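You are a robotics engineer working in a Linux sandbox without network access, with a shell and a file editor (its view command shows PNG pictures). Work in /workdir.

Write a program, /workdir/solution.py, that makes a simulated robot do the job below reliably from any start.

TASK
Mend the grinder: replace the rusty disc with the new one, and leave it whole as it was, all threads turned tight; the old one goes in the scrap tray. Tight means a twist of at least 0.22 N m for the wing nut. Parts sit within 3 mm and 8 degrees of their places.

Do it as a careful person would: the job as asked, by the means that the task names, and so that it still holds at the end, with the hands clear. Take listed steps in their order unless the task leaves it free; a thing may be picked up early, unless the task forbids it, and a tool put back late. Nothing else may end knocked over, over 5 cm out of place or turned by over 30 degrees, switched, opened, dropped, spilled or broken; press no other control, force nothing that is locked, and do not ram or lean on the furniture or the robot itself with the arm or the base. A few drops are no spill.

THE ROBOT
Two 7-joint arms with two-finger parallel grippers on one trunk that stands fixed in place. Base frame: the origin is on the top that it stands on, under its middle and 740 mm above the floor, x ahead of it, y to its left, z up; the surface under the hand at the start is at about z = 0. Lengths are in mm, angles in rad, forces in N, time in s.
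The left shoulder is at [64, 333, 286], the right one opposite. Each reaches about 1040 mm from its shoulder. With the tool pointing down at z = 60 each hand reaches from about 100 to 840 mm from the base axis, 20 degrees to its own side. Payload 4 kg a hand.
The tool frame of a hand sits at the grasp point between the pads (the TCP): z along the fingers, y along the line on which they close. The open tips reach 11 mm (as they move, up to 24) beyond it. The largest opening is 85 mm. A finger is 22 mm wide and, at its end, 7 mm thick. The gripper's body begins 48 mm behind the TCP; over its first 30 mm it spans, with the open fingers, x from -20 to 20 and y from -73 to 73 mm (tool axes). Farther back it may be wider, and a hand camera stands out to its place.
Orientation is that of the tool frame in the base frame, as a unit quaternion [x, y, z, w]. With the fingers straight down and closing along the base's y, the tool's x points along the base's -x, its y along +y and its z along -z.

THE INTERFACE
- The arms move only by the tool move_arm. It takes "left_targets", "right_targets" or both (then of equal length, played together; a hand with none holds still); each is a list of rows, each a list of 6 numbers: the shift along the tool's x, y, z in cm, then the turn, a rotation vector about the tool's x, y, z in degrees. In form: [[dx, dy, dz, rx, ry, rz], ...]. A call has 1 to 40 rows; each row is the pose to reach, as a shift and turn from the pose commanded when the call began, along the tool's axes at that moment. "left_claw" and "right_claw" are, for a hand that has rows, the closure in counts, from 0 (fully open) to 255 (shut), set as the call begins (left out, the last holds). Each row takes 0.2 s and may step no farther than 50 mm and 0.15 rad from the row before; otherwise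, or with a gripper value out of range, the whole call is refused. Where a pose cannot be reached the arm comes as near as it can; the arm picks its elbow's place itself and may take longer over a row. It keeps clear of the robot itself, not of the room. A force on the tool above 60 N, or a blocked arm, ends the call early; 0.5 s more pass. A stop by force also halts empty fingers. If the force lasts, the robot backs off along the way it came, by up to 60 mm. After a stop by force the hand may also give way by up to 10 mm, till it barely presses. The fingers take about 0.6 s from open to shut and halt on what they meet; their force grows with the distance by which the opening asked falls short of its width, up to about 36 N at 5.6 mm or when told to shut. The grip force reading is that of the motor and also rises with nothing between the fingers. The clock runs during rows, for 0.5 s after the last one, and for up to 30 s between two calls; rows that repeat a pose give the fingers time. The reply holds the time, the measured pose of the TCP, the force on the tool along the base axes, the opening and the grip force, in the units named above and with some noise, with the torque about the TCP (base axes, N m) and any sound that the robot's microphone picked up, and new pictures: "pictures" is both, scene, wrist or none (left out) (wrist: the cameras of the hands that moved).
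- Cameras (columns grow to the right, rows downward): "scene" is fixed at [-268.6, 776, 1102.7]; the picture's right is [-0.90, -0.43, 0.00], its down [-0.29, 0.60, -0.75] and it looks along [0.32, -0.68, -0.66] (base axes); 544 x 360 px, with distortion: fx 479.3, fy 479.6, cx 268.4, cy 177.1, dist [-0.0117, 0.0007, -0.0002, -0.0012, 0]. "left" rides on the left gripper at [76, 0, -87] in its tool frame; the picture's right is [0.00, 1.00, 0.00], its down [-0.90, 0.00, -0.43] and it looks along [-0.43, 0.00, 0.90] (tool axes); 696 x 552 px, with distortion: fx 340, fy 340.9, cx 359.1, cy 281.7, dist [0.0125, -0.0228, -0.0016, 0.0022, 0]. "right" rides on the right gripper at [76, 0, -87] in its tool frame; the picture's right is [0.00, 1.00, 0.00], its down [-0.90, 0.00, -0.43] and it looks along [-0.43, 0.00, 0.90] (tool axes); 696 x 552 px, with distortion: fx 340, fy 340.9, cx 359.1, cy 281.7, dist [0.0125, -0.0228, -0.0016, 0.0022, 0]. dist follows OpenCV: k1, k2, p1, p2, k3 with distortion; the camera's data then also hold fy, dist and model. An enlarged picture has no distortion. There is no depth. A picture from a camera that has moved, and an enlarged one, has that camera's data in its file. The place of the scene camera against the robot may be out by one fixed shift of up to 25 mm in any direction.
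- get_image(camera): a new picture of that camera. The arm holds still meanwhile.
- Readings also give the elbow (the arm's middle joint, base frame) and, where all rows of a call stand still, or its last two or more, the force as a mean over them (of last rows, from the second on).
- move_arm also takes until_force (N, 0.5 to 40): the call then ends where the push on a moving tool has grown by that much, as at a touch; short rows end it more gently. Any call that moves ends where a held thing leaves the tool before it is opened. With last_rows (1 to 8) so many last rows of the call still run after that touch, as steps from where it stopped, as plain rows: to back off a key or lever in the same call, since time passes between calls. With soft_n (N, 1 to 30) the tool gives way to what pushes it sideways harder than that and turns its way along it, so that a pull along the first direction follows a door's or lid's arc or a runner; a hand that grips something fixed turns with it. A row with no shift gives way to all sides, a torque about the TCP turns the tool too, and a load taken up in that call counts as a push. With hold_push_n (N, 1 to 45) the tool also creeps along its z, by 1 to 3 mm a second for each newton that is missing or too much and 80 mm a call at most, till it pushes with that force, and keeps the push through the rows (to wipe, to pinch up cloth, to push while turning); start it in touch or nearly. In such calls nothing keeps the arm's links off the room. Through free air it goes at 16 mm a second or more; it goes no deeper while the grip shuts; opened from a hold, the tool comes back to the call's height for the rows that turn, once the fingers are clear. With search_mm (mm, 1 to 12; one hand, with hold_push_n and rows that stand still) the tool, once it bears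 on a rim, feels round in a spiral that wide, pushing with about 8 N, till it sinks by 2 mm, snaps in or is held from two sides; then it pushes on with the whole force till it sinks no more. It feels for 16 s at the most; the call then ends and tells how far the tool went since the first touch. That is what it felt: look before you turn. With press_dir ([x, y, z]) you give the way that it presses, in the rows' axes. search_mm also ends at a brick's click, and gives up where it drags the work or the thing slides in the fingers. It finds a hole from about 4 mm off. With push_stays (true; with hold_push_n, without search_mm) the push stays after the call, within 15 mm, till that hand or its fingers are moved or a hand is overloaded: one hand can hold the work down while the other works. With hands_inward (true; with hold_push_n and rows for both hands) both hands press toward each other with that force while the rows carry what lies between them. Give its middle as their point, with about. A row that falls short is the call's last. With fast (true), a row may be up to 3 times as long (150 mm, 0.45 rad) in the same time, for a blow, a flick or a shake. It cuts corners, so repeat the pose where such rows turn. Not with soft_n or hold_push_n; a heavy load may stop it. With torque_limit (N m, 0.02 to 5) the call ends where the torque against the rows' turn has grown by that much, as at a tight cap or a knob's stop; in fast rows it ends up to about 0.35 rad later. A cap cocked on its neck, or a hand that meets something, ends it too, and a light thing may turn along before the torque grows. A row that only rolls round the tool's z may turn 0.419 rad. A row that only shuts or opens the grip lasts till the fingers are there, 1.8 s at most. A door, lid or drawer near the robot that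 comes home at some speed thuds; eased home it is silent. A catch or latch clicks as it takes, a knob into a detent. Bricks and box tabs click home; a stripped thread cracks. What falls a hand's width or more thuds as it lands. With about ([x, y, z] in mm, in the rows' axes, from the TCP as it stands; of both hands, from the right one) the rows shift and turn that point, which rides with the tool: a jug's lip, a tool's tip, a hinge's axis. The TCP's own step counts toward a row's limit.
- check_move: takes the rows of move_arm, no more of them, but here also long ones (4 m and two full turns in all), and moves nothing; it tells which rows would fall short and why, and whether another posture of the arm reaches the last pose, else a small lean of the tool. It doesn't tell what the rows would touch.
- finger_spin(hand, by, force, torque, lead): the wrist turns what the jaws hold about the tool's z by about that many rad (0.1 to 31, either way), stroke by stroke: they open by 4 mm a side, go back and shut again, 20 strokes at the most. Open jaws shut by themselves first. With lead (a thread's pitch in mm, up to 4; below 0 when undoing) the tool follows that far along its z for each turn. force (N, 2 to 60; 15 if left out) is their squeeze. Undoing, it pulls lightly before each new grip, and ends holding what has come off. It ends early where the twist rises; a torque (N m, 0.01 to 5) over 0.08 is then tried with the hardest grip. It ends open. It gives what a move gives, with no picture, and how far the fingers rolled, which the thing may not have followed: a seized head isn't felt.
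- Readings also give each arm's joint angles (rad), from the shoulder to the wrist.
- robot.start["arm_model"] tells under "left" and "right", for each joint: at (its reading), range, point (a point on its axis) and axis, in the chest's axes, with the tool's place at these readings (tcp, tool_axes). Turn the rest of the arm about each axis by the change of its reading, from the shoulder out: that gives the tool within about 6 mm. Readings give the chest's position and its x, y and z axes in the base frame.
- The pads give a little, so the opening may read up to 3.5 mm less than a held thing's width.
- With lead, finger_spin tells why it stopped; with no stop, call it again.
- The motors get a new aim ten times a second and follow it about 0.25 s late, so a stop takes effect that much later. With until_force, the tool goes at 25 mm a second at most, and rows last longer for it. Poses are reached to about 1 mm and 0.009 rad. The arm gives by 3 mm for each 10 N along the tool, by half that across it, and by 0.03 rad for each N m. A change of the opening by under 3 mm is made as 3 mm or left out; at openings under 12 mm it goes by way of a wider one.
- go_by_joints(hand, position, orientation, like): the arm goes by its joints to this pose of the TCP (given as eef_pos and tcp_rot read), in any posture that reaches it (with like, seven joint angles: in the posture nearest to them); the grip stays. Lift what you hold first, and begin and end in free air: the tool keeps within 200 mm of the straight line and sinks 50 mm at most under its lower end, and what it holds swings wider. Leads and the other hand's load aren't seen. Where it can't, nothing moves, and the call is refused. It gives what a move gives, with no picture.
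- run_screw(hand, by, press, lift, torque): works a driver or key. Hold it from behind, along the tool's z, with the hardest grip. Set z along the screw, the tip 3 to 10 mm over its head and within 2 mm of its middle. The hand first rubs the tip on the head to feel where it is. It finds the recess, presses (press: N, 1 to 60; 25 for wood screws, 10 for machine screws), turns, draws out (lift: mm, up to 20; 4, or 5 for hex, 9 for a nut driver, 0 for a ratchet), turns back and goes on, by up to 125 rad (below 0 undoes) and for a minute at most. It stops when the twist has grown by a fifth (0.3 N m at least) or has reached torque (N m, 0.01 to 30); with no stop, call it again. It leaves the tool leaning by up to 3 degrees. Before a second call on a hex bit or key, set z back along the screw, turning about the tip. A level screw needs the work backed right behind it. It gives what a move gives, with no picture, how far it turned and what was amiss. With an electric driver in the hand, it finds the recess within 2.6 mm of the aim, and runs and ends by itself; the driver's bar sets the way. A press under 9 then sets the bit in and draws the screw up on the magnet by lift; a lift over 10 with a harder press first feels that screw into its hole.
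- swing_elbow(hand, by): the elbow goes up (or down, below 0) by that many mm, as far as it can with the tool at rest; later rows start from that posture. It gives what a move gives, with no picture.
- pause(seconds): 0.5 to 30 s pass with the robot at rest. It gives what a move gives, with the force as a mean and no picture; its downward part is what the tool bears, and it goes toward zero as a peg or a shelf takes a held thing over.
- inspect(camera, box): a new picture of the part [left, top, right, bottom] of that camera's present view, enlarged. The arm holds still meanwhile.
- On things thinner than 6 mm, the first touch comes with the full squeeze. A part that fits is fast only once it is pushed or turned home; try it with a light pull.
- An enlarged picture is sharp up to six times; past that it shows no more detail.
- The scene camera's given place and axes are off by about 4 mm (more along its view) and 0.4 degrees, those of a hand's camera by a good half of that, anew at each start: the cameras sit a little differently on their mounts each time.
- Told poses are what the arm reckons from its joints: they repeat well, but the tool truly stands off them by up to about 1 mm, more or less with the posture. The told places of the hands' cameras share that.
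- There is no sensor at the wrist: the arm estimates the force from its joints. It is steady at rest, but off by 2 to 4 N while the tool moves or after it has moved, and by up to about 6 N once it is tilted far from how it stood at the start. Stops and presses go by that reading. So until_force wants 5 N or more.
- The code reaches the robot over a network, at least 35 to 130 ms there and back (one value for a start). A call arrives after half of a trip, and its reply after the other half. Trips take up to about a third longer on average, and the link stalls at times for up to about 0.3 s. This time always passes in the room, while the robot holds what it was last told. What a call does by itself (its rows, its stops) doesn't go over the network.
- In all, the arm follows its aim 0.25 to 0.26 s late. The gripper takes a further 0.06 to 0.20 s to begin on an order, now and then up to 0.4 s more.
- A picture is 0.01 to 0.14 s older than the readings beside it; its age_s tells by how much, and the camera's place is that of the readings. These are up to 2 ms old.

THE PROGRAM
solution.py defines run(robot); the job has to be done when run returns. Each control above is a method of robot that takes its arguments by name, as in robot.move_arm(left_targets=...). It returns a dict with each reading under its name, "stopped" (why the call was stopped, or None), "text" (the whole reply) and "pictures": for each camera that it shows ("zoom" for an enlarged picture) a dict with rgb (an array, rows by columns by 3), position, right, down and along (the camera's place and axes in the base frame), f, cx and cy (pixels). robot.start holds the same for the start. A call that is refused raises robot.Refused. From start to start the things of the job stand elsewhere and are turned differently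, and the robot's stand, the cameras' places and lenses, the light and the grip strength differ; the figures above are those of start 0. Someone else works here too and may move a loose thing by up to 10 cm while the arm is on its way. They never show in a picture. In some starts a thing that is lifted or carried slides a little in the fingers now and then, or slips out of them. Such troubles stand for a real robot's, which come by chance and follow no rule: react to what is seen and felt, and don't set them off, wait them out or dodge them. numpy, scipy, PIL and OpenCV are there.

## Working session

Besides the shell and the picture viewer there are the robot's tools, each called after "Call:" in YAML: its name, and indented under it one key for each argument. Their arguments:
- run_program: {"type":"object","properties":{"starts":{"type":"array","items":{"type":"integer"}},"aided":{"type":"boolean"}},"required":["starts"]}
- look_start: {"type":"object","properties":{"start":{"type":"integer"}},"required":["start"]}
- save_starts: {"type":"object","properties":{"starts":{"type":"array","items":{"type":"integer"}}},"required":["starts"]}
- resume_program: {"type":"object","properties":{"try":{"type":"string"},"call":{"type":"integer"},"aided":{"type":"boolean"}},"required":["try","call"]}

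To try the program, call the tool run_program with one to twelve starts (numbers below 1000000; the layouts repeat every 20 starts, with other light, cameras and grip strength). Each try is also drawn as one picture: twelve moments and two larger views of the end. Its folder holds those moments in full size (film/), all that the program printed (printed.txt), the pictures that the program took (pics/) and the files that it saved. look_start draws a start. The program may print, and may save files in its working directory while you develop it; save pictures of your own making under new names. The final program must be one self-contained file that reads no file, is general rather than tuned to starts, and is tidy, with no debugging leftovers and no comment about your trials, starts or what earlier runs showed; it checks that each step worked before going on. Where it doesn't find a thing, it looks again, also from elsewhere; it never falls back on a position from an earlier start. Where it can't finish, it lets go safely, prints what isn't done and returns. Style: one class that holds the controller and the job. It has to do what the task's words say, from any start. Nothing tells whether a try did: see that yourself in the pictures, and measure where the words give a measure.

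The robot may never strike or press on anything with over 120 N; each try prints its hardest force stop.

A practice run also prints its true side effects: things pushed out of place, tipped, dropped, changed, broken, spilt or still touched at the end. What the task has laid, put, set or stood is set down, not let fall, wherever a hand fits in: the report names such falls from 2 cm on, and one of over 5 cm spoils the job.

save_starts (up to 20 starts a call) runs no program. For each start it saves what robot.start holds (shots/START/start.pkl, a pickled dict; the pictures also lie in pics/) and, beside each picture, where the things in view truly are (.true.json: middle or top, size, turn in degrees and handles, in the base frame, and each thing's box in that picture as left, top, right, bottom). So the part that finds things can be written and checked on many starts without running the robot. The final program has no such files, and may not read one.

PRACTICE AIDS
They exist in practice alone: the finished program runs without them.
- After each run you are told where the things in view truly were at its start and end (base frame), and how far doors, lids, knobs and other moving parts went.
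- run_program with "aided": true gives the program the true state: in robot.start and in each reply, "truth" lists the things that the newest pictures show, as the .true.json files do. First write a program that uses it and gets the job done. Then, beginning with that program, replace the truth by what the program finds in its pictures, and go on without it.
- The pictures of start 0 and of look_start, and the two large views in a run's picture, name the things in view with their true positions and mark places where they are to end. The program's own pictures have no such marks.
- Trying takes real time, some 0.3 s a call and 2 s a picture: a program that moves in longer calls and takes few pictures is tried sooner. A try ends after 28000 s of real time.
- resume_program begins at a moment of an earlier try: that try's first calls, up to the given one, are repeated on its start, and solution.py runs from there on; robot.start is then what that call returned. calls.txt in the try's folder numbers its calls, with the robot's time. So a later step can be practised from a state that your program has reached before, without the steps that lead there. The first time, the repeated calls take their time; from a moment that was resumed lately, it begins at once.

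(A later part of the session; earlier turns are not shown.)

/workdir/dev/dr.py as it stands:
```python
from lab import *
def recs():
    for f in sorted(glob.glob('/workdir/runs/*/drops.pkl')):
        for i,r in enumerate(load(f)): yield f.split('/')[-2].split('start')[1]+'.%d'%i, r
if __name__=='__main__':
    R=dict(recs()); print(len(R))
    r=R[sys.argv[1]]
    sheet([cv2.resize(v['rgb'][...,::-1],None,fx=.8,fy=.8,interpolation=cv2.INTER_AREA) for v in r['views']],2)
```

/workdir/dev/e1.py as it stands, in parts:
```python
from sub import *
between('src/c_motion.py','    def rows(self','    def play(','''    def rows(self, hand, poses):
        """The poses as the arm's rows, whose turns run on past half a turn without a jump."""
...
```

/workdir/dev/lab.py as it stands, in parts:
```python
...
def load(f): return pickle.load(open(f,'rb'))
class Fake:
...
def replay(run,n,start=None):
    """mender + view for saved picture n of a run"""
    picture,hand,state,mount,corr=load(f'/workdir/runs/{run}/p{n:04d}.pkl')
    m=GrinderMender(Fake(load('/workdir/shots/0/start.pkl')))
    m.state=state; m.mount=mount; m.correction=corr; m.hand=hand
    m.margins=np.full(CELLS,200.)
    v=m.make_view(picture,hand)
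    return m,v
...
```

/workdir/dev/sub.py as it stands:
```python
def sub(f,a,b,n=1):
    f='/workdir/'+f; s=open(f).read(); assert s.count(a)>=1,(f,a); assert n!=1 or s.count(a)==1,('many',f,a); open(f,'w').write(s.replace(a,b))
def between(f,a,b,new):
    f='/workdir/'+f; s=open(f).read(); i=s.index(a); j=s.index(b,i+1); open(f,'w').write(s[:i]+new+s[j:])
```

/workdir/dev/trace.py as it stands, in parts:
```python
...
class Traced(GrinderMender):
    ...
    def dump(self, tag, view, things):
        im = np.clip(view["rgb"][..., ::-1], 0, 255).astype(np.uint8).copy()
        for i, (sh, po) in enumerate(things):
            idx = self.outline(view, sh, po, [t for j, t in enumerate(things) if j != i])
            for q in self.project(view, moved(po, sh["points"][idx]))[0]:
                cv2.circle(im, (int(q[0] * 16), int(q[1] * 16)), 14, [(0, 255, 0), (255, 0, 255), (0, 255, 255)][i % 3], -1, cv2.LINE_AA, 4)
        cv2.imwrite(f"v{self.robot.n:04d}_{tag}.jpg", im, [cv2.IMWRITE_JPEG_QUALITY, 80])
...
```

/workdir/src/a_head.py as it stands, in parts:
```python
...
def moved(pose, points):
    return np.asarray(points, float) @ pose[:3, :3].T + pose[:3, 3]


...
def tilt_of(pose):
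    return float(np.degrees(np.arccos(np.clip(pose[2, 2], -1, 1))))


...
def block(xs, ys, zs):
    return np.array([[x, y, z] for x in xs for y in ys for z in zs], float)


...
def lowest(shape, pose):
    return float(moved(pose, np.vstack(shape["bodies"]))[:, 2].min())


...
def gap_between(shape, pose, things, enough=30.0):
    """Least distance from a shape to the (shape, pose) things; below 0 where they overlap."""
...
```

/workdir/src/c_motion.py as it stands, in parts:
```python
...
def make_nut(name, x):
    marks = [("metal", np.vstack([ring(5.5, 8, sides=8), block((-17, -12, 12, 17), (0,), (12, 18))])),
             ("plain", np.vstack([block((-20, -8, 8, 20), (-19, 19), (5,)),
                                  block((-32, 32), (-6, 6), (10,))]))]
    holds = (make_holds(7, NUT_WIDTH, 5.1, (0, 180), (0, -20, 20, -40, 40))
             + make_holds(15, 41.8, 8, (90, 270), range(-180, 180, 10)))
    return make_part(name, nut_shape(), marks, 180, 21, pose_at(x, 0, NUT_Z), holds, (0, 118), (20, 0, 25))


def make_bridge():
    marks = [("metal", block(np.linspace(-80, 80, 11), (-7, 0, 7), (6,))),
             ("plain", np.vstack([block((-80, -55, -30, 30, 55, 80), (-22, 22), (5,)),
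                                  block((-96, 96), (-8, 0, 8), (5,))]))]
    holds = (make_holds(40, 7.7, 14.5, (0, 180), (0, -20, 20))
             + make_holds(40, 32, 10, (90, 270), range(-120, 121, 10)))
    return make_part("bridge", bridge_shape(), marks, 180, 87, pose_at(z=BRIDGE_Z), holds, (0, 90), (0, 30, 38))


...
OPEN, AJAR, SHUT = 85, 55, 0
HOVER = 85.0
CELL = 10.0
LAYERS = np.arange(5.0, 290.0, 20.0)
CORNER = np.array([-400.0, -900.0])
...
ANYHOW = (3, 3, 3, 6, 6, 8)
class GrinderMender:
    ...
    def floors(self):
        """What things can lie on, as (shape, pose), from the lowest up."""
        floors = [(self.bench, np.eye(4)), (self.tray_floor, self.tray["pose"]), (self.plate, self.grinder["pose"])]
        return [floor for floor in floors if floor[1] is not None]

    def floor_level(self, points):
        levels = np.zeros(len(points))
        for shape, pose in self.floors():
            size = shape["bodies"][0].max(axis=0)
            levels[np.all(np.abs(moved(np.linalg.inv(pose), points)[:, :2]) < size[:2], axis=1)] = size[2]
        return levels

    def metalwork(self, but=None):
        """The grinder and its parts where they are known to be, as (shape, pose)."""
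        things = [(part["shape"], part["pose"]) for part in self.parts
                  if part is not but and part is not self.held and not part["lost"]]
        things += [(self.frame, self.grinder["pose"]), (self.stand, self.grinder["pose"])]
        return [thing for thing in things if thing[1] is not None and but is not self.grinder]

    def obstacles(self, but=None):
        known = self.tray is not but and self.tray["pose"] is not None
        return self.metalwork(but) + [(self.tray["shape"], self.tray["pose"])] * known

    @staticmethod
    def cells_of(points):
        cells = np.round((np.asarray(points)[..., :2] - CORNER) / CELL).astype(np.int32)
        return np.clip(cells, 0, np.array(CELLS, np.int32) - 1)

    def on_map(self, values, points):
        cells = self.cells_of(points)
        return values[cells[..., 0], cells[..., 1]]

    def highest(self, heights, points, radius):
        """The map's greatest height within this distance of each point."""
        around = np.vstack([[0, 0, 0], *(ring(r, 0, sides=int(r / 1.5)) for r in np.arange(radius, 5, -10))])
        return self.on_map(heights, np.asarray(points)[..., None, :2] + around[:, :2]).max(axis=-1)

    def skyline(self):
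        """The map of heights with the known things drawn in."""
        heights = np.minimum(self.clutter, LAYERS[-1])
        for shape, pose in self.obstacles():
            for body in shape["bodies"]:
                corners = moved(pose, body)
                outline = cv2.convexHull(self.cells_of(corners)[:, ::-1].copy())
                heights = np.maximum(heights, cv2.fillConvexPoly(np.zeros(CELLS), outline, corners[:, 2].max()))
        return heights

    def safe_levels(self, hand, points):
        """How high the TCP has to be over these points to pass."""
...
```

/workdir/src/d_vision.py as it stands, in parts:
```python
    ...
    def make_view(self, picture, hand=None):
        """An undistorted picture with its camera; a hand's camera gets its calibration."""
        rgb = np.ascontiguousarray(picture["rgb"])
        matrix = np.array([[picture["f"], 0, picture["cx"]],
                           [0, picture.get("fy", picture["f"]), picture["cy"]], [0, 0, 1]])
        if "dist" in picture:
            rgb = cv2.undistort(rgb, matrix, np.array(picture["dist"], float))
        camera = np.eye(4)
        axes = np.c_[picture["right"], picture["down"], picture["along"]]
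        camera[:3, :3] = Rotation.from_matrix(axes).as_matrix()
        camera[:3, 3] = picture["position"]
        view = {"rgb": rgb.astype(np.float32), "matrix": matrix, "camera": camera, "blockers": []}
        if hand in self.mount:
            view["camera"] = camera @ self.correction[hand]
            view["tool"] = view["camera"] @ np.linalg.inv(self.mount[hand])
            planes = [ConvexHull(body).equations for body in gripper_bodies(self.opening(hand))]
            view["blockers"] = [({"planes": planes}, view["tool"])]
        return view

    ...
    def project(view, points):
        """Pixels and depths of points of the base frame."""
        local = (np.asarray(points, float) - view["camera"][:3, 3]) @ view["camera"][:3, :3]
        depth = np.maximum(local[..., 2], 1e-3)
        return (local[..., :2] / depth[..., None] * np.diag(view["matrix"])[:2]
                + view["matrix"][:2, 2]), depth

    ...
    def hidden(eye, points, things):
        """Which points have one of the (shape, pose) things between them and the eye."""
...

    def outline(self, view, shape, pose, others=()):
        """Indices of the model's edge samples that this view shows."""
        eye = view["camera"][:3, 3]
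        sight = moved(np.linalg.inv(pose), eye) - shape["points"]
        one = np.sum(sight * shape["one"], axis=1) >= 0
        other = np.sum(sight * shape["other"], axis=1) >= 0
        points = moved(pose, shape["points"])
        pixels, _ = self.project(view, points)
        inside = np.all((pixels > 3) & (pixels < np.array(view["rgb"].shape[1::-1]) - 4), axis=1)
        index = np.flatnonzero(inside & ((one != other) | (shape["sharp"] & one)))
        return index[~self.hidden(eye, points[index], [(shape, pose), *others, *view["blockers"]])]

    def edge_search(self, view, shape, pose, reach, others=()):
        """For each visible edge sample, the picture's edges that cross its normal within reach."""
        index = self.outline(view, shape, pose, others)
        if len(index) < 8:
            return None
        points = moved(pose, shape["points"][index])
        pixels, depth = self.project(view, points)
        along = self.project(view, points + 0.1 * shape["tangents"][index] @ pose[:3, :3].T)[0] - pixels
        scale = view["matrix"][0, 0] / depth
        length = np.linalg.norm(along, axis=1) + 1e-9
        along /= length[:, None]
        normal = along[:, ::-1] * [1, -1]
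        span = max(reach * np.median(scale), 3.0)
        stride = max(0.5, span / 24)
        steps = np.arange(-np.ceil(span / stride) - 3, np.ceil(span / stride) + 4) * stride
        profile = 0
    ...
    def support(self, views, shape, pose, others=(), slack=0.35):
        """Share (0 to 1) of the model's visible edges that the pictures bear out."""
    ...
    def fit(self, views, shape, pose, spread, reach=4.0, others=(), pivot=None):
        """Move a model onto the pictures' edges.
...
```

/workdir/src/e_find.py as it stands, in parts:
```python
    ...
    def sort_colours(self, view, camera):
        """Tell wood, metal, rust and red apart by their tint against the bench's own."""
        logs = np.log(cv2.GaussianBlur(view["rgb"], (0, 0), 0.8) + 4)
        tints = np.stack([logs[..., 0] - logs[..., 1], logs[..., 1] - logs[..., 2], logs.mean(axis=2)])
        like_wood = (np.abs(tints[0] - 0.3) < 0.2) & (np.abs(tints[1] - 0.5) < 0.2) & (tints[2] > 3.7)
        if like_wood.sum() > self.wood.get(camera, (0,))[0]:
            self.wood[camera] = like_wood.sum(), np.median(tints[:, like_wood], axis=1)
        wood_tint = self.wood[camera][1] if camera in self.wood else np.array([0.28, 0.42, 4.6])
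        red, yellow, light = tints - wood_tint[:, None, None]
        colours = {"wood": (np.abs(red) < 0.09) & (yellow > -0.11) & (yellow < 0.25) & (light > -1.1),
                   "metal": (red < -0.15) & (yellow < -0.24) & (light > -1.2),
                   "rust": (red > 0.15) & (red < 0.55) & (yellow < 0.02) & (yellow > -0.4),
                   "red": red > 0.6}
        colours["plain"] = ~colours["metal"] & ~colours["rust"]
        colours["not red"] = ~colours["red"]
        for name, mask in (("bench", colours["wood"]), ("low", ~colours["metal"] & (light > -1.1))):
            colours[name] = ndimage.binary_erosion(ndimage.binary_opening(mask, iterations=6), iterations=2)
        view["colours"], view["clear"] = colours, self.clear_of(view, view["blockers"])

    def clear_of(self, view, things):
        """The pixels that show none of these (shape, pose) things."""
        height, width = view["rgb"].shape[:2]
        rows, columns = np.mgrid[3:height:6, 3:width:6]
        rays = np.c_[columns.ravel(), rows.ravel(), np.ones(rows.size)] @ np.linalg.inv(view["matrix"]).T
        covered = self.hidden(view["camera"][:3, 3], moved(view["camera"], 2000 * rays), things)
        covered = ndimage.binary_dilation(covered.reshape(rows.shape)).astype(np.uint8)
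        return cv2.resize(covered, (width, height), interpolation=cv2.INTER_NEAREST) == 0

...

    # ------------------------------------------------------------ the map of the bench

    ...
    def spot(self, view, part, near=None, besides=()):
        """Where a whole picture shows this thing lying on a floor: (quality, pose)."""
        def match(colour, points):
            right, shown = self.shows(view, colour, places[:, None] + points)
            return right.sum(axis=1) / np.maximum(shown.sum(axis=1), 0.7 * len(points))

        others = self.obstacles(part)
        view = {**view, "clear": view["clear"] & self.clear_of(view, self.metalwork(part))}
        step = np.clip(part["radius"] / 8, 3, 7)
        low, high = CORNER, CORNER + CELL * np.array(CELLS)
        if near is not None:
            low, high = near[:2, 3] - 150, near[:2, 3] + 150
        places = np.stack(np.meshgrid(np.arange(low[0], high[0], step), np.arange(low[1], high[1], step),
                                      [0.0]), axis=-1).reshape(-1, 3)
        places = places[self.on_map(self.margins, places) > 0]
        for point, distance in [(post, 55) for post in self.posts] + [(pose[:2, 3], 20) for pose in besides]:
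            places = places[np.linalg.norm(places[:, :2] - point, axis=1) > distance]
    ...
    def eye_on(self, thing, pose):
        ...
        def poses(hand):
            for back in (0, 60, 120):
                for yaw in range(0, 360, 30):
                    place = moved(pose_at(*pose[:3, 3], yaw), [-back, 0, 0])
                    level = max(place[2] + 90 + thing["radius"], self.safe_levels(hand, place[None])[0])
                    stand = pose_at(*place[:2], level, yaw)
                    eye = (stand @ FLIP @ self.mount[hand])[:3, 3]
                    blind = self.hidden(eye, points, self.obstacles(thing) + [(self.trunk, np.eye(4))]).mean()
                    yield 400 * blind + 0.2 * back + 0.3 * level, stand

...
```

View /workdir/dev/t.png

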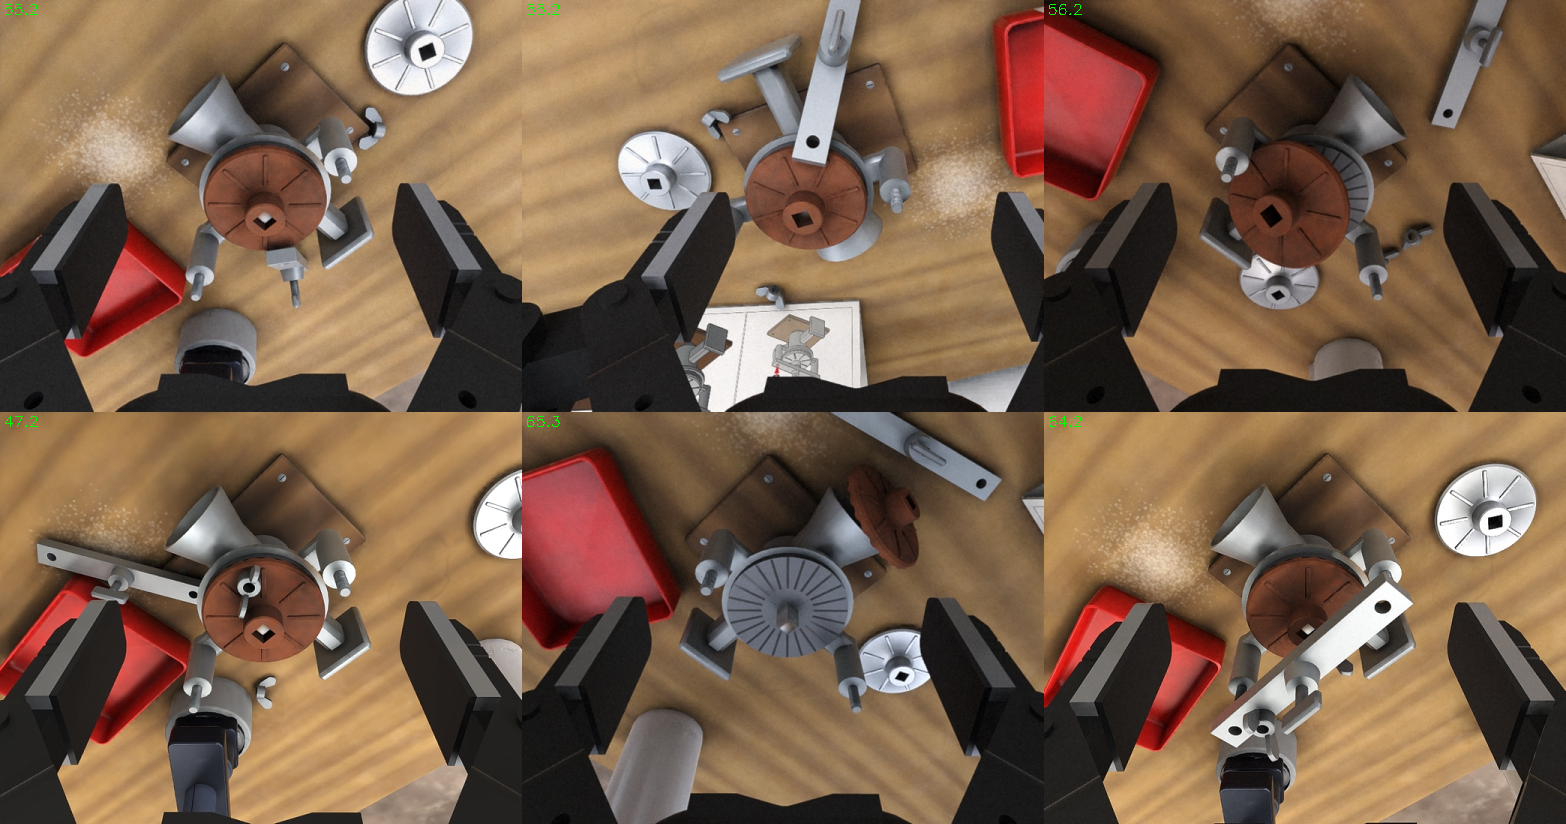

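```bash
cd /workdir
cd dev && cat > e2.py <<'EOF'
from sub import *
between('src/d_vision.py','    @staticmethod\n    def hidden(','    def outline(','''    @staticmethod
    def cover(eye, points, things):
        """What share of each point's way to the eye lies behind one of the (shape, pose) things."""
        result = np.zeros(len(points))
        for shape, pose in things:
            back = np.linalg.inv(pose)
            start = moved(back, points)
            ray = moved(back, eye) - start
            for planes in shape["planes"]:
                height = start @ planes[:, :3].T + planes[:, 3] + 0.1
                slope = ray @ planes[:, :3].T
                cut = -height / np.where(np.abs(slope) < 1e-9, 1e-9, slope)
                enter = np.where(slope < 0, cut, 0).max(axis=1)
                leave = np.where(slope >= 0, cut, 1).min(axis=1)
                result = np.maximum(result, leave * (enter < leave))
        return result

''')
sub('src/d_vision.py','''index[~self.hidden(eye, points[index], [(shape, pose), *others, *view["blockers"]])]''','''index[self.cover(eye, points[index], [(shape, pose), *others, *view["blockers"]]) == 0]''')
sub('src/d_vision.py','''        view = {"rgb": rgb.astype''','''        view = {"rgb": rgb.astype''')
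sub('src/e_find.py','''blind = self.hidden(eye, points, self.obstacles(thing) + [(self.trunk, np.eye(4))]).mean()''','''blind = np.mean(self.cover(eye, points, self.obstacles(thing) + [(self.trunk, np.eye(4))]) > 0)''')
sub('src/e_find.py','''        view["colours"], view["clear"] = colours, self.clear_of(view, view["blockers"])
''','''        view["colours"], view["depths"] = colours, self.depths(view, view["blockers"])
''')
between('src/e_find.py','    def clear_of(','    # ------------------------------------------------------------ the map','''    def depths(self, view, things):
        """How far the camera sees, pixel by pixel, before one of these (shape, pose) things."""
        height, width = view["rgb"].shape[:2]
        rows, columns = np.mgrid[2:height:4, 2:width:4]
        rays = np.c_[columns.ravel(), rows.ravel(), np.ones(rows.size)] @ np.linalg.inv(view["matrix"]).T
        shares = self.cover(view["camera"][:3, 3], moved(view["camera"], FAR * rays), things)
        depths = ndimage.minimum_filter(FAR * (1 - shares).reshape(rows.shape), 3)
        return cv2.resize(depths, (width, height), interpolation=cv2.INTER_NEAREST)

    def behind(self, view, things):
        """The view with these (shape, pose) things known to be in it."""
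        return {**view, "depths": np.minimum(view["depths"], self.depths(view, things) + 6)}

    def read(self, view, image, points):
        """An image's values where the view shows these points, and which of them it shows at all."""
        pixels, depth = self.project(view, points)
        pixels = np.round(pixels).astype(int)
        shown = np.all((pixels >= 0) & (pixels < image.shape[::-1]), axis=-1)
        pixels[~shown] = 0
        shown &= depth < view["depths"][pixels[..., 1], pixels[..., 0]]
        return image[pixels[..., 1], pixels[..., 0]] * shown, shown

    def shows(self, view, colour, points):
        return self.read(view, view["colours"][colour], points)

''')
sub('src/e_find.py','''        view = {**view, "clear": view["clear"] & self.clear_of(view, self.metalwork(part))}
''','''        view = self.behind(view, self.metalwork(part))
''')
sub('src/c_motion.py','''HOVER = 85.0
''','''HOVER = 85.0
FAR = 2500.0
''')
EOF
python3 e2.py
cat > hunt_dev.py <<'EOF'
from dr import *
class H(GrinderMender):
    def likely_space(self, views, part, corner, step, size):
        """For each cell of a box, how well the pictures bear out that this part fills it."""
        cells = corner + step * np.stack(np.meshgrid(*map(np.arange, size), indexing="ij"), axis=-1).reshape(-1, 3)
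        right, shown = np.sum([self.shows(view, part["marks"][0][0], cells) for view in views], axis=0)
        likely = (right + 0.25) / (shown + 0.5)
        likely[cells[:, 2] < self.floor_level(cells)] = 0
        for shape, pose in self.obstacles(part):
            index = np.flatnonzero(likely > 0.3)
            points = moved(np.linalg.inv(pose), cells[index])
            for planes in shape["planes"]:
                likely[index[np.all(points @ planes[:, :3].T + planes[:, 3] < 0, axis=1)]] = 0
        return likely.reshape(size)

    def grain(self, view, others, blur):
        """Doubled direction of the edges near each pixel, as complex numbers; known edges count less."""
        rgb = cv2.GaussianBlur(view["rgb"], (0, 0), 0.8)
        slope = cv2.Sobel(rgb, -1, 1, 0) + 1j * cv2.Sobel(rgb, -1, 0, 1)
        grain = np.mean(slope ** 2, axis=2) / (20 + 0.5 * rgb.mean(axis=2)) ** 2
        grain /= np.abs(grain) + 0.1
        known = np.zeros(grain.shape, bool)
        for shape, pose in others:
            points = moved(pose, shape["points"][self.outline(view, shape, pose, others)])
            columns, rows = np.round(self.project(view, points)[0]).astype(int).T
            known[rows, columns] = True
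        grain[ndimage.binary_dilation(known, iterations=KD)] *= KW
        return [ndimage.gaussian_filter(grain, b) * (1 + 0.5 * b) for b in blur]

    def hunt(self, views, part, centre, rng=None):
        shape, others, inner = part["shape"], self.obstacles(part), part["marks"][0][1]
        views = [self.behind(view, others) for view in views]
        step, size = 3.0, np.array([121, 121, 68])
        corner = np.array([centre[0] - 180, centre[1] - 180, -3.0])
        likely = self.likely_space(views, part, corner, step, size)
        random = np.random.default_rng(0)
        heart = inner.mean(axis=0)
        edges = np.flatnonzero(shape["sharp"])
        edges = edges[:: len(edges) // NS + 1]
        def filling(turns, places):
            cells = np.round(((inner - heart) @ turns.transpose(0, 2, 1) + places[:, None] - corner) / step).astype(int)
            cells = np.clip(cells, 0, size - 1)
            return likely[cells[..., 0], cells[..., 1], cells[..., 2]].mean(axis=1)
        def outlines(turns, places, grains):
            back = turns.transpose(0, 2, 1)
            points = (shape["points"][edges] - heart) @ back + places[:, None]
            found = total = 0.0
            for view, grain in zip(views, grains):
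                sight = ((view["camera"][:3, 3] - places)[:, None] @ turns)[:, 0]
                facing = np.maximum(sight @ shape["one"][edges].T, sight @ shape["other"][edges].T) > 0
                values, shown = self.read(view, grain, points)
                along = (self.project(view, points + shape["tangents"][edges] @ back)[0] - self.project(view, points)[0]) @ [1, 1j]
                weights = facing * shown * np.abs(along)
                match = np.clip(-np.real(values * np.conj(along ** 2)) / (np.abs(along) ** 2 + 1e-9), -0.3, 1)
                found, total = found + np.sum(weights * match, axis=1), total + weights.sum(axis=1)
            return found / (total + PRIOR * len(edges))
        t0=time.time()
        cells = np.argwhere(likely > 0.7)
        if not len(cells): return 0.0, None
        count = N0
        places = corner + step * (cells[random.integers(len(cells), size=count)] + random.uniform(-0.5, 0.5, (count, 3)))
        turns = Rotation.random(count, random_state=0).as_matrix()
        rests = np.array([rest[:3, :3] for rest in part["rests"]])
        turns[::2] = Rotation.from_euler("z", random.uniform(0, 7, (count // 2, 1))).as_matrix() @ rests[random.integers(len(rests), size=count // 2)]
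        keep = np.argsort(-filling(turns, places))[:N1]
        turns, places = turns[keep], places[keep]
        blurs = BLURS
        grains = list(zip(*[self.grain(view, others, blurs) for view in views]))
        for blur, grain, (count, tries) in zip(blurs, grains, PLAN):
            score = lambda T, P: np.concatenate([filling(T[i:i + 2000], P[i:i + 2000]) ** POW * outlines(T[i:i + 2000], P[i:i + 2000], grain) for i in range(0, len(T), 2000)])
            scores = score(turns, places)
            keep = np.argsort(-scores)[:count]
            turns, places, scores = turns[keep], places[keep], scores[keep]
            for _ in range(tries):
                reach = blur * random.uniform(0.1, 1.2, (len(keep), 1))
                spins = random.normal(size=places.shape) * reach / np.maximum(np.ptp(inner, axis=0)[[1, 0, 0]] / 2, 10)
                T, P = turns @ Rotation.from_rotvec(spins).as_matrix(), places + random.normal(size=places.shape) * reach
                s = score(T, P); better = s > scores
                turns[better], places[better], scores[better] = T[better], P[better], s[better]
        best, tried = (0.0, None), []
        self.cands=[]
        for i in np.argsort(-scores):
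            pose = np.eye(4); pose[:3, :3], pose[:3, 3] = turns[i], places[i] - turns[i] @ heart
            top = moved(pose, [[0, 0, 0], [0, 0, 20]])
            if any(np.abs(top - t).max() < 4 for t in tried): continue
            tried.append(top)
            pose = self.fit(views, shape, pose, ANYHOW, 4, others, places[i])
            f = filling(pose[None, :3, :3], moved(pose, [heart]))[0]
            s = self.support(views, shape, pose, others, 0.5)
            g = min(gap_between(shape, pose, others + self.floors()), lowest(shape,pose))
            self.cands.append((round(scores[i],2), round(f,2), round(s,2), round(g,1), pose))
            q = s * min(1, f / 0.7) * (1 - 0.04 * abs(g))
            if q > best[0]: best = q, pose
            if len(tried) == NF: break
        self.ncells=len(cells)
        return best
KD,KW,NS,PRIOR,N0,N1,POW,NF=2,0.4,70,0.5,400000,12000,1,6
BLURS=(4.0,3.0,2.0,1.3); PLAN=((1200,8),(400,20),(150,30),(60,40))
HEIGHT={'nut':10.75,'bridge':23,'disc':14}
def setup(R,k):
    r=R[k]; s,i=k.split('.'); i=int(i)
    m=H(Fake(load('/workdir/shots/0/start.pkl')))
    m.grinder['pose']=r['G']; m.tray['pose']=r['tray']
    for p in m.parts: p['pose'],p['mounted'],p['lost']=r['state'][p['name']]
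    part=[p for p in m.parts if p['name']==r['part']][0]
    views=[]
    for v in r['views']:
        v={**v,'rgb':v['rgb'].astype(np.float32)}; m.sort_colours(v,'left'); views.append(v)
    return m,part,views,r
def job(k):
    m,part,views,r=setup(R,k)
    ts=[t for t in r['truth'] if not any(p is not part and p['mounted'] and np.linalg.norm(moved(p['pose'],[0,0,11])-t['centre'])<5 for p in m.parts)]
    G=np.linalg.inv(r['G'])
    near=[t for t in ts if np.abs(np.array(t['centre'])-r['G'][:3,3])[:2].max()<160]
    t0=time.time(); q,pose=m.hunt(views,part,r['G'][:2,3])
    if pose is None: return k,None,f'{k} none near={len(near)}'
    c=moved(pose,[0,0,HEIGHT[part['kind']]])
    errs=[(round(float(np.linalg.norm(c-t['centre'])),1),round(tilt_of(pose)-t['tilt'])) for t in ts]
    e=min(errs) if errs else (999,0); ok=e[0]<3.5 and abs(e[1])<10
    return k,pose,f"{k} {part['kind'][:3]} {'OK ' if ok else 'BAD' if near else '---'} q{q:.2f} e{e} at {np.round(moved(G,c)).astype(int).tolist()} t{tilt_of(pose):.0f} cells{m.ncells} {time.time()-t0:.0f}s"+('' if ok else ' '+str([c[:4] for c in m.cands[:3]]).replace('np.float64','').replace('np.float32',''))
R=dict(recs())
if __name__=='__main__':
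    from multiprocessing import Pool
    keys=sys.argv[1:] or list(R)
    out={}
    with Pool(2) as p:
        for k,pose,line in p.imap(job,keys): print(line,flush=True); out[k]=pose
    pickle.dump(out,open('hunt_out.pkl','wb'))
EOF
cat > e3.py <<'EOF'
from sub import *
sub('src/b_models.py','''    marks = [("metal", block(np.linspace(-80, 80, 11), (-7, 0, 7), (6,))),
             ("plain", np.vstack([block((-80''','''    marks = [("metal", np.vstack([block(np.linspace(-80, 80, 11), (-7, 0, 7), (6,)),
                                  block((-12, 0, 12), (0,), (40,)), block((-6, 6), (0,), (17,))])),
             ("plain", np.vstack([block((-80''')
EOF
python3 e3.py; OMP_NUM_THREADS=1 OPENBLAS_NUM_THREADS=1 timeout 550 python3 hunt_dev.py 55.2 56.2 47.2 65.3 64.2 47.4 50.2 45.1 45.3 48.1 48.4 49.4 53.2 53.3 47.0 54.0 55.0 58.0 60.0 46.0 40.0 43.0 52.2 65.4 41.2 48.5
```

```text
55.2 bri OK  q0.75 e(0.5, 0) at [-63, -101, 75] t42 cells50100 6s
56.2 dis OK  q0.68 e(0.7, 0) at [-22, -6, 129] t27 cells10998 5s
47.2 bri OK  q0.79 e(1.4, 0) at [-112, 86, 31] t9 cells50232 6s
65.3 dis OK  q0.55 e(0.9, 1) at [17, 110, 49] t71 cells11152 4s
64.2 bri OK  q0.81 e(0.9, 0) at [-7, -2, 175] t0 cells28500 7s
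47.4 dis BAD q0.32 e(103.3, 14) at [122, 154, 41] t73 cells70093 4s [((0.42), (0.9), (0.47), -8.2), ((0.41), (0.9), (0.41), -6.4), ((0.4), (0.9), (0.37), -9.0)]
50.2 dis OK  q0.62 e(1.2, 0) at [20, 4, 128] t27 cells10019 4s
45.1 nut BAD q0.45 e(157.1, 49) at [156, -13, 30] t98 cells27712 5s [((0.27), (0.93), (0.45), 0.2), ((0.26), (0.93), (0.35), 6.6), ((0.26), (0.9), (0.4), 1.1)]
45.3 bri OK  q0.74 e(0.4, 0) at [-3, 0, 174] t0 cells35969 7s
48.1 nut OK  q0.79 e(0.3, 0) at [-48, 1, 152] t0 cells18906 5s
48.4 bri OK  q0.71 e(1.6, 0) at [103, 90, 29] t153 cells24736 7s
49.4 bri OK  q0.80 e(0.7, -1) at [-99, -44, 15] t119 cells43705 7s
53.2 bri OK  q0.66 e(1.6, 0) at [103, 69, 15] t116 cells55196 7s
53.3 dis OK  q0.60 e(1.5, -1) at [83, -78, 15] t179 cells21808 4s
47.0 nut BAD q0.33 e(174.6, 69) at [109, 114, 8] t69 cells39076 6s [((0.31), (0.79), (0.48), -7.9), ((0.31), (0.79), (0.41), -6.4), ((0.27), (0.9), (0.37), -3.7)]
54.0 none near=1
55.0 nut OK  q0.71 e(0.3, 0) at [45, -2, 152] t0 cells31690 6s
58.0 nut BAD q0.29 e(206.8, 136) at [110, 168, 17] t136 cells40962 6s [((0.29), (0.91), (0.35), -5.6), ((0.29), (0.74), (0.35), -9.6), ((0.29), (0.81), (0.33), -10.2)]
60.0 nut BAD q0.12 e(244.0, 62) at [75, 164, 29] t62 cells36167 5s [((0.29), (0.9), (0.43), 30.0), ((0.29), (0.88), (0.45), 30.0), ((0.26), (0.83), (0.35), 30.0)]
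46.0 nut BAD q0.36 e(168.8, 74) at [115, 110, 9] t74 cells42189 5s [((0.29), (0.88), (0.39), -2.1), ((0.26), (0.92), (0.3), 1.1), ((0.26), (0.86), (0.33), 0.4)]
40.0 nut BAD q0.37 e(95.6, -87) at [34, 52, 96] t57 cells29601 5s [((0.33), (0.83), (0.57), 30.0), ((0.26), (0.83), (0.63), 30.0), ((0.24), (0.88), (0.36), -1.3)]
43.0 nut BAD q0.41 e(159.9, 89) at [145, -62, 32] t89 cells43359 6s [((0.3), (0.79), (0.43), -4.8), ((0.28), (0.58), (0.38), -4.5), ((0.27), (0.63), (0.4), -4.6)]
52.2 nut BAD q0.36 e(154.7, 52) at [204, -30, 23] t52 cells26263 5s [((0.3), (0.89), (0.37), -7.2), ((0.29), (0.86), (0.48), -7.1), ((0.29), (0.88), (0.39), 6.1)]
65.4 dis OK  q0.53 e(2.0, 0) at [-103, 157, 21] t9 cells47231 4s
41.2 bri OK  q0.65 e(0.7, 0) at [0, -1, 152] t0 cells33779 6s
48.5 dis OK  q0.48 e(0.5, 0) at [-1, 0, 114] t0 cells7994 4sTraceback (most recent call last):
  File "/workdir/dev/e3.py", line 2, in <module>
    sub('src/b_models.py','''    marks = [("metal", block(np.linspace(-80, 80, 11), (-7, 0, 7), (6,))),
    ~~~^^^^^^^^^^^^^^^^^^^^^^^^^^^^^^^^^^^^^^^^^^^^^^^^^^^^^^^^^^^^^^^^^^^^^^^^^^^^^^^^^^^^^^^^^^^^^^^^
                 ("plain", np.vstack([block((-80''','''    marks = [("metal", np.vstack([block(np.linspace(-80, 80, 11), (-7, 0, 7), (6,)),
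                 ^^^^^^^^^^^^^^^^^^^^^^^^^^^^^^^^^^^^^^^^^^^^^^^^^^^^^^^^^^^^^^^^^^^^^^^^^^^^^^^^^^^^^^^^^^^^^^^^^^^^^^^^^^^^^^^^^^^^^^^^^^
                                      block((-12, 0, 12), (0,), (40,)), block((-6, 6), (0,), (17,))])),
                                      ^^^^^^^^^^^^^^^^^^^^^^^^^^^^^^^^^^^^^^^^^^^^^^^^^^^^^^^^^^^^^^^^^
                 ("plain", np.vstack([block((-80''')
                 ^^^^^^^^^^^^^^^^^^^^^^^^^^^^^^^^^^^
  File "/workdir/dev/sub.py", line 2, in sub
    f='/workdir/'+f; s=open(f).read(); assert s.count(a)>=1,(f,a); assert n!=1 or s.count(a)==1,('many',f,a); open(f,'w').write(s.replace(a,b))
                                              ^^^^^^^^^^^^^
AssertionError: ('/workdir/src/b_models.py', '    marks = [("metal", block(np.linspace(-80, 80, 11), (-7, 0, 7), (6,))),\n             ("plain", np.vstack([block((-80')
```

```bash
cd /workdir && grep -n "def make_bridge" -A5 src/*.py; wc -l src/*; grep -n "def depths\|def cover\|def hunt" src/*.py
```

```text
src/c_motion.py:36:def make_bridge():
src/c_motion.py-37-    marks = [("metal", block(np.linspace(-80, 80, 11), (-7, 0, 7), (6,))),
src/c_motion.py-38-             ("plain", np.vstack([block((-80, -55, -30, 30, 55, 80), (-22, 22), (5,)),
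src/c_motion.py-39-                                  block((-96, 96), (-8, 0, 8), (5,))]))]
src/c_motion.py-40-    holds = (make_holds(40, 7.7, 14.5, (0, 180), (0, -20, 20))
src/c_motion.py-41-             + make_holds(40, 32, 10, (90, 270), range(-120, 121, 10)))
  173 src/a_head.py
  110 src/b_models.py
  389 src/c_motion.py
  144 src/d_vision.py
  340 src/e_find.py
  500 src/f_job.py
 1656 total
src/d_vision.py:31:    def cover(eye, points, things):
src/e_find.py:65:    def depths(self, view, things):
```

```bash
cd /workdir/dev && sed -i 's#src/b_models.py#src/c_motion.py#' e3.py && python3 e3.py && python3 - <<'EOF'
s=open('hunt_dev.py').read()
s=s.replace('''        likely = (right + 0.25) / (shown + 0.5)
        likely[cells[:, 2] < self.floor_level(cells)] = 0
        for shape, pose in self.obstacles(part):
            index = np.flatnonzero(likely > 0.3)
            points = moved(np.linalg.inv(pose), cells[index])
            for planes in shape["planes"]:
                likely[index[np.all(points @ planes[:, :3].T + planes[:, 3] < 0, axis=1)]] = 0
        return likely.reshape(size)
''','''        solid = cells[:, 2] < self.floor_level(cells)
        for shape, pose in self.obstacles(part):
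            points = moved(np.linalg.inv(pose), cells)
            for body, planes in zip(shape["bodies"], shape["planes"]):
                index = np.flatnonzero(np.all((points >= body.min(axis=0)) & (points <= body.max(axis=0)), axis=1))
                solid[index] |= np.all(points[index] @ planes[:, :3].T + planes[:, 3] < 0, axis=1)
        likely = (~solid * (right + 0.25) / (shown + 0.5)).reshape(size)
        return likely, step * ndimage.distance_transform_edt(~solid.reshape(size))
''')
s=s.replace("likely = self.likely_space(","likely, aloft = self.likely_space(")
s=s.replace("cells = np.argwhere(likely > 0.7)","cells = np.argwhere((likely > LK) & (aloft < 0.75 * part['radius']))\n        if CHEAT and self.near: cells = cells[np.linalg.norm(corner + step * cells - self.near[0]['centre'], axis=1) < 15]")
s=s.replace("    t0=time.time(); q,pose","    m.near=[t for t in near if not any(np.allclose(t['centre'],u['centre'],atol=3) for u in (R[k[:3]+str(int(k[3:])-1)]['truth'] if k[3:]!='0' else []))]\n    t0=time.time(); q,pose")
s=s.replace("+('' if ok else ' '+str([c[:4] for c in m.cands[:3]])","+(' '+str([c[:4] for c in m.cands[:(1 if ok else 2)]])")
s=s.replace(".replace('np.float64','').replace('np.float32',''))",".replace('np.float64','').replace('np.float32','').replace('(','').replace(')',';'))")
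s=s.replace("HEIGHT={","CHEAT=0;LK=0.7\nexec(os.environ.get('P',''))\nHEIGHT={")
open('hunt_dev.py','w').write(s)
EOF
python3 - <<'EOF'
import sys; sys.path.insert(0,'/workdir/dev')
from sub import *
sub('src/c_motion.py','(0, 118), (20, 0, 25))','(0, 118), (20, 0, 25))')
EOF
export OMP_NUM_THREADS=1 OPENBLAS_NUM_THREADS=1; P="CHEAT=1;LK=0.5;N0=40000" python3 hunt_dev.py 45.1 47.0 58.0 60.0 46.0 40.0 43.0 52.2 47.4 56.0 64.0 65.0 65.1 48.0
```

```text
45.1 nut OK  q0.70 e(0.5, 0) at [62, 4, 155] t49 cells330 4s [0.42;, 0.82;, 0.77;, -2.3;]
47.0 nut OK  q0.63 e(1.0, 1) at [8, 23, 119] t1 cells127 4s [0.41;, 0.84;, 0.8;, -5.1;]
58.0 nut OK  q0.66 e(1.5, 1) at [-8, 32, 118] t1 cells139 4s [0.4;, 0.79;, 0.81;, -4.8;]
60.0 nut OK  q0.72 e(0.8, 1) at [-45, -10, 152] t1 cells315 4s [0.41;, 0.91;, 0.73;, 0.2;]
46.0 nut OK  q0.67 e(1.1, 1) at [39, -40, 24] t1 cells141 4s [0.41;, 0.87;, 0.76;, 3.0;]
40.0 nut OK  q0.75 e(1.0, 1) at [80, 24, 15] t145 cells182 3s [0.49;, 0.88;, 0.79;, -1.5;]
43.0 nut OK  q0.72 e(0.9, 0) at [70, 0, 160] t0 cells277 4s [0.41;, 0.83;, 0.78;, -2.0;]
52.2 nut OK  q0.62 e(2.3, 0) at [-104, 34, 6] t90 cells204 4s [0.51;, 0.88;, 0.69;, -2.7;]
47.4 dis OK  q0.53 e(2.4, 1) at [25, 118, 50] t60 cells218 3s [0.47;, 0.71;, 0.55;, 0.8;]
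56.0 nut OK  q0.75 e(1.2, 0) at [14, -28, 120] t0 cells159 4s [0.43;, 0.86;, 0.83;, -2.5;]
64.0 nut OK  q0.69 e(0.4, 1) at [-16, -37, 119] t1 cells129 4s [0.43;, 0.84;, 0.76;, -2.1;]
65.0 nut OK  q0.59 e(1.0, 2) at [-9, -24, 118] t2 cells147 3s [0.35;, 0.82;, 0.76;, -5.5;]
65.1 nut OK  q0.67 e(1.0, 1) at [30, -8, 151] t1 cells279 3s [0.37;, 0.87;, 0.68;, -0.5;]
48.0 nut OK  q0.64 e(1.9, -1) at [98, -66, 10] t89 cells216 4s [0.51;, 0.88;, 0.66;, 1.0;]
```

```bash
cd /workdir/dev && python3 - <<'EOF'
s=open('hunt_dev.py').read()
s=s.replace("keep = np.argsort(-filling(turns, places))[:N1]","keep = np.argsort(-np.minimum(filling(turns, places), CAP), kind='stable')[:N1]")
s=s.replace("CHEAT=0;","CHEAT=0;CAP=0.7;")
s=s.replace("(1 - 0.04 * abs(g))","(1 - 0.04 * max(0, abs(g + 1) - 4))")
open('hunt_dev.py','w').write(s)
EOF
export OMP_NUM_THREADS=1 OPENBLAS_NUM_THREADS=1; K="45.1 47.0 58.0 60.0 46.0 40.0 43.0 52.2 47.4 56.0 64.0 65.0 65.1 48.0 56.1 64.1 42.0 49.1 50.1 57.1"; P="LK=0.6;N1=80000" python3 hunt_dev.py $K
```

```text
45.1 nut BAD q0.32 e(135.0, 18) at [-8, -71, 67] t67 cells13315 6s [0.28;, 0.41;, 0.4;, -7.3;, 0.28;, 0.85;, 0.28;, 0.0;]
47.0 nut BAD q0.45 e(175.8, 73) at [108, 117, 7] t73 cells12396 7s [0.33;, 0.84;, 0.45;, -4.7;, 0.32;, 0.62;, 0.42;, -11.9;]
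58.0 nut BAD q0.40 e(208.2, 101) at [113, 154, 1] t101 cells14452 7s [0.3;, 0.91;, 0.36;, -5.4;, 0.3;, 0.91;, 0.33;, -8.6;]
60.0 nut OK  q0.73 e(0.8, 1) at [-45, -10, 152] t1 cells9791 7s [0.39;, 0.91;, 0.73;, 0.2;]
46.0 nut OK  q0.76 e(1.2, 1) at [39, -40, 24] t1 cells13704 7s [0.4;, 0.87;, 0.76;, 3.0;]
40.0 nut OK  q0.79 e(1.2, 1) at [80, 24, 15] t145 cells10220 6s [0.48;, 0.88;, 0.79;, -1.6;]
43.0 nut OK  q0.78 e(0.9, 0) at [70, 0, 160] t0 cells14180 7s [0.38;, 0.83;, 0.78;, -1.9;]
52.2 nut OK  q0.71 e(1.8, 2) at [61, -86, 9] t2 cells11342 7s [0.5;, 0.88;, 0.69;, -2.7;]
47.4 dis OK  q0.55 e(2.4, 1) at [25, 118, 50] t60 cells45093 6s [0.42;, 0.73;, 0.55;, 0.6;]
56.0 nut BAD q0.61 e(285.8, 71) at [183, 177, 13] t71 cells14075 7s [0.34;, 0.86;, 0.42;, -3.8;, 0.31;, 0.72;, 0.61;, 1.5;]
64.0 nut OK  q0.76 e(0.4, 1) at [-16, -37, 119] t1 cells10876 7s [0.37;, 0.84;, 0.76;, -2.1;]
65.0 nut BAD q0.41 e(193.0, 81) at [157, 12, 28] t81 cells13167 6s [0.27;, 0.46;, 0.41;, -4.8;, 0.27;, 0.91;, 0.35;, -2.2;]
65.1 nut OK  q0.68 e(1.0, 1) at [30, -8, 151] t1 cells13456 6s [0.35;, 0.89;, 0.68;, -0.5;]
48.0 nut OK  q0.66 e(1.9, -1) at [98, -66, 10] t89 cells9700 7s [0.51;, 0.88;, 0.66;, 0.9;]
56.1 nut OK  q0.73 e(1.2, 1) at [14, 34, 119] t1 cells14319 7s [0.41;, 0.77;, 0.73;, -2.9;]
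64.1 nut OK  q0.81 e(1.0, 0) at [-47, -6, 152] t0 cells11989 7s [0.4;, 0.86;, 0.81;, -1.8;]
42.0 nut OK  q0.81 e(1.1, 1) at [88, -103, 10] t1 cells11281 7s [0.37;, 0.8;, 0.81;, -0.8;]
49.1 nut OK  q0.72 e(3.2, 1) at [142, 66, 8] t1 cells13430 7s [0.31;, 0.89;, 0.37;, -2.5;]
50.1 nut OK  q0.70 e(0.8, -3) at [-106, -80, 6] t117 cells12192 7s [0.47;, 0.85;, 0.7;, -1.3;]
57.1 nut OK  q0.76 e(0.4, -2) at [-112, -85, 7] t118 cells11659 7s [0.5;, 0.89;, 0.7;, -0.5;]
```

```bash
cd /workdir/dev && python3 - <<'EOF'
s=open('hunt_dev.py').read()
s=s.replace("cells = np.argwhere((likely > LK) & (aloft < 0.75 * part['radius']))","fit = (likely > LK) & (aloft < 0.75 * part['radius'])\n        cells = np.argwhere(fit)\n        odds = 1 / (ndimage.uniform_filter(fit * 1.0, UF)[fit] + EPS)")
s=s.replace("cells[random.integers(len(cells), size=count)]","random.choice(cells, count, p=odds / odds.sum())")
s=s.replace("CHEAT=0;","CHEAT=0;UF=15;EPS=0.01;")
s=s.replace("    m.near=","    m.near=")
open('hunt_dev.py','w').write(s)
EOF
export OMP_NUM_THREADS=1 OPENBLAS_NUM_THREADS=1; K="45.1 47.0 58.0 56.0 65.0 49.1 65.1 64.0"; for p in "LK=0.6;N1=80000" "LK=0.6;N1=200000;N0=800000;CAP=0.65;PLAN=((4000,8),(1200,16),(300,30),(80,40))" "LK=0.6;N1=80000;BLURS=(3,2.3,1.7,1.2);PLAN=((4000,8),(1200,16),(300,30),(80,40))" "LK=0.6;N1=80000;POW=0.3;PLAN=((4000,8),(1200,16),(300,30),(80,40))"; do echo $p; P=$p python3 hunt_dev.py $K | cut -c1-20,48-100; done
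```

```text
LK=0.6;N1=80000
45.1 nut OK  q0.77 e9 cells13315 6s [0.45;, 0.82;, 0.77;, -2.3;]
47.0 nut OK  q0.79 e cells12396 7s [0.34;, 0.84;, 0.8;, -5.1;]
58.0 nut BAD q0.39 e1] t101 cells14452 7s [0.31;, 0.87;, 0.37;, -5.6;, 0.
56.0 nut OK  q0.83 et0 cells14075 7s [0.4;, 0.86;, 0.83;, -2.5;]
65.0 nut OK  q0.74 et2 cells13167 6s [0.29;, 0.82;, 0.76;, -5.4;]
49.1 nut OK  q0.72 e cells13430 7s [0.41;, 0.81;, 0.6;, -2.2;]
65.1 nut BAD q0.76 et1 cells13456 6s [0.35;, 0.89;, 0.68;, -0.5;, 0.28;, 
64.0 nut OK  q0.76 e t1 cells10876 8s [0.39;, 0.84;, 0.76;, -2.1;]
LK=0.6;N1=200000;N0=800000;CAP=0.65;PLAN=((4000,8),(1200,16),(300,30),(80,40))
45.1 nut OK  q0.77 e9 cells13315 11s [0.36;, 0.82;, 0.77;, -2.3;]
47.0 nut OK  q0.79 e cells12396 13s [0.33;, 0.84;, 0.8;, -5.1;]
58.0 nut OK  q0.81 e1 cells14452 13s [0.31;, 0.79;, 0.81;, -4.8;]
56.0 nut OK  q0.83 et0 cells14075 13s [0.39;, 0.86;, 0.83;, -2.5;]
65.0 nut BAD q0.42 e] t104 cells13167 11s [0.28;, 0.93;, 0.42;, -1.3;, 0.
49.1 nut OK  q0.72 e cells13430 13s [0.42;, 0.81;, 0.6;, -2.2;]
65.1 nut OK  q0.68 e1 cells13456 11s [0.34;, 0.89;, 0.68;, -0.5;]
64.0 nut OK  q0.76 e t1 cells10876 14s [0.42;, 0.84;, 0.76;, -2.1;]
LK=0.6;N1=80000;BLURS=(3,2.3,1.7,1.2);PLAN=((4000,8),(1200,16),(300,30),(80,40))
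45.1 nut OK  q0.77 e9 cells13315 7s [0.34;, 0.82;, 0.77;, -2.3;]
47.0 nut OK  q0.79 e cells12396 9s [0.38;, 0.84;, 0.8;, -5.1;]
58.0 nut OK  q0.81 e1 cells14452 9s [0.38;, 0.79;, 0.81;, -4.8;]
56.0 nut OK  q0.83 et0 cells14075 9s [0.4;, 0.86;, 0.83;, -2.5;]
65.0 nut OK  q0.74 et2 cells13167 7s [0.34;, 0.82;, 0.75;, -5.4;]
49.1 nut OK  q0.73 e cells13430 8s [0.43;, 0.81;, 0.6;, -2.2;]
65.1 nut OK  q0.79 et1 cells13456 6s [0.36;, 0.89;, 0.68;, -0.5;]
64.0 nut OK  q0.76 e t1 cells10876 9s [0.43;, 0.84;, 0.76;, -2.1;]
LK=0.6;N1=80000;POW=0.3;PLAN=((4000,8),(1200,16),(300,30),(80,40))
45.1 nut OK  q0.77 e9 cells13315 7s [0.44;, 0.82;, 0.77;, -2.3;]
47.0 nut OK  q0.79 e cells12396 9s [0.45;, 0.84;, 0.8;, -5.1;]
58.0 nut OK  q0.81 e1 cells14452 9s [0.45;, 0.79;, 0.81;, -4.8;]
56.0 nut OK  q0.83 et0 cells14075 9s [0.47;, 0.86;, 0.83;, -2.5;]
65.0 nut OK  q0.74 et2 cells13167 7s [0.39;, 0.82;, 0.76;, -5.5;]
49.1 nut OK  q0.73 e cells13430 8s [0.45;, 0.81;, 0.6;, -2.1;]
65.1 nut OK  q0.79 et1 cells13456 7s [0.39;, 0.87;, 0.68;, -0.5;]
64.0 nut OK  q0.76 e t1 cells10876 9s [0.46;, 0.84;, 0.76;, -2.1;]
```

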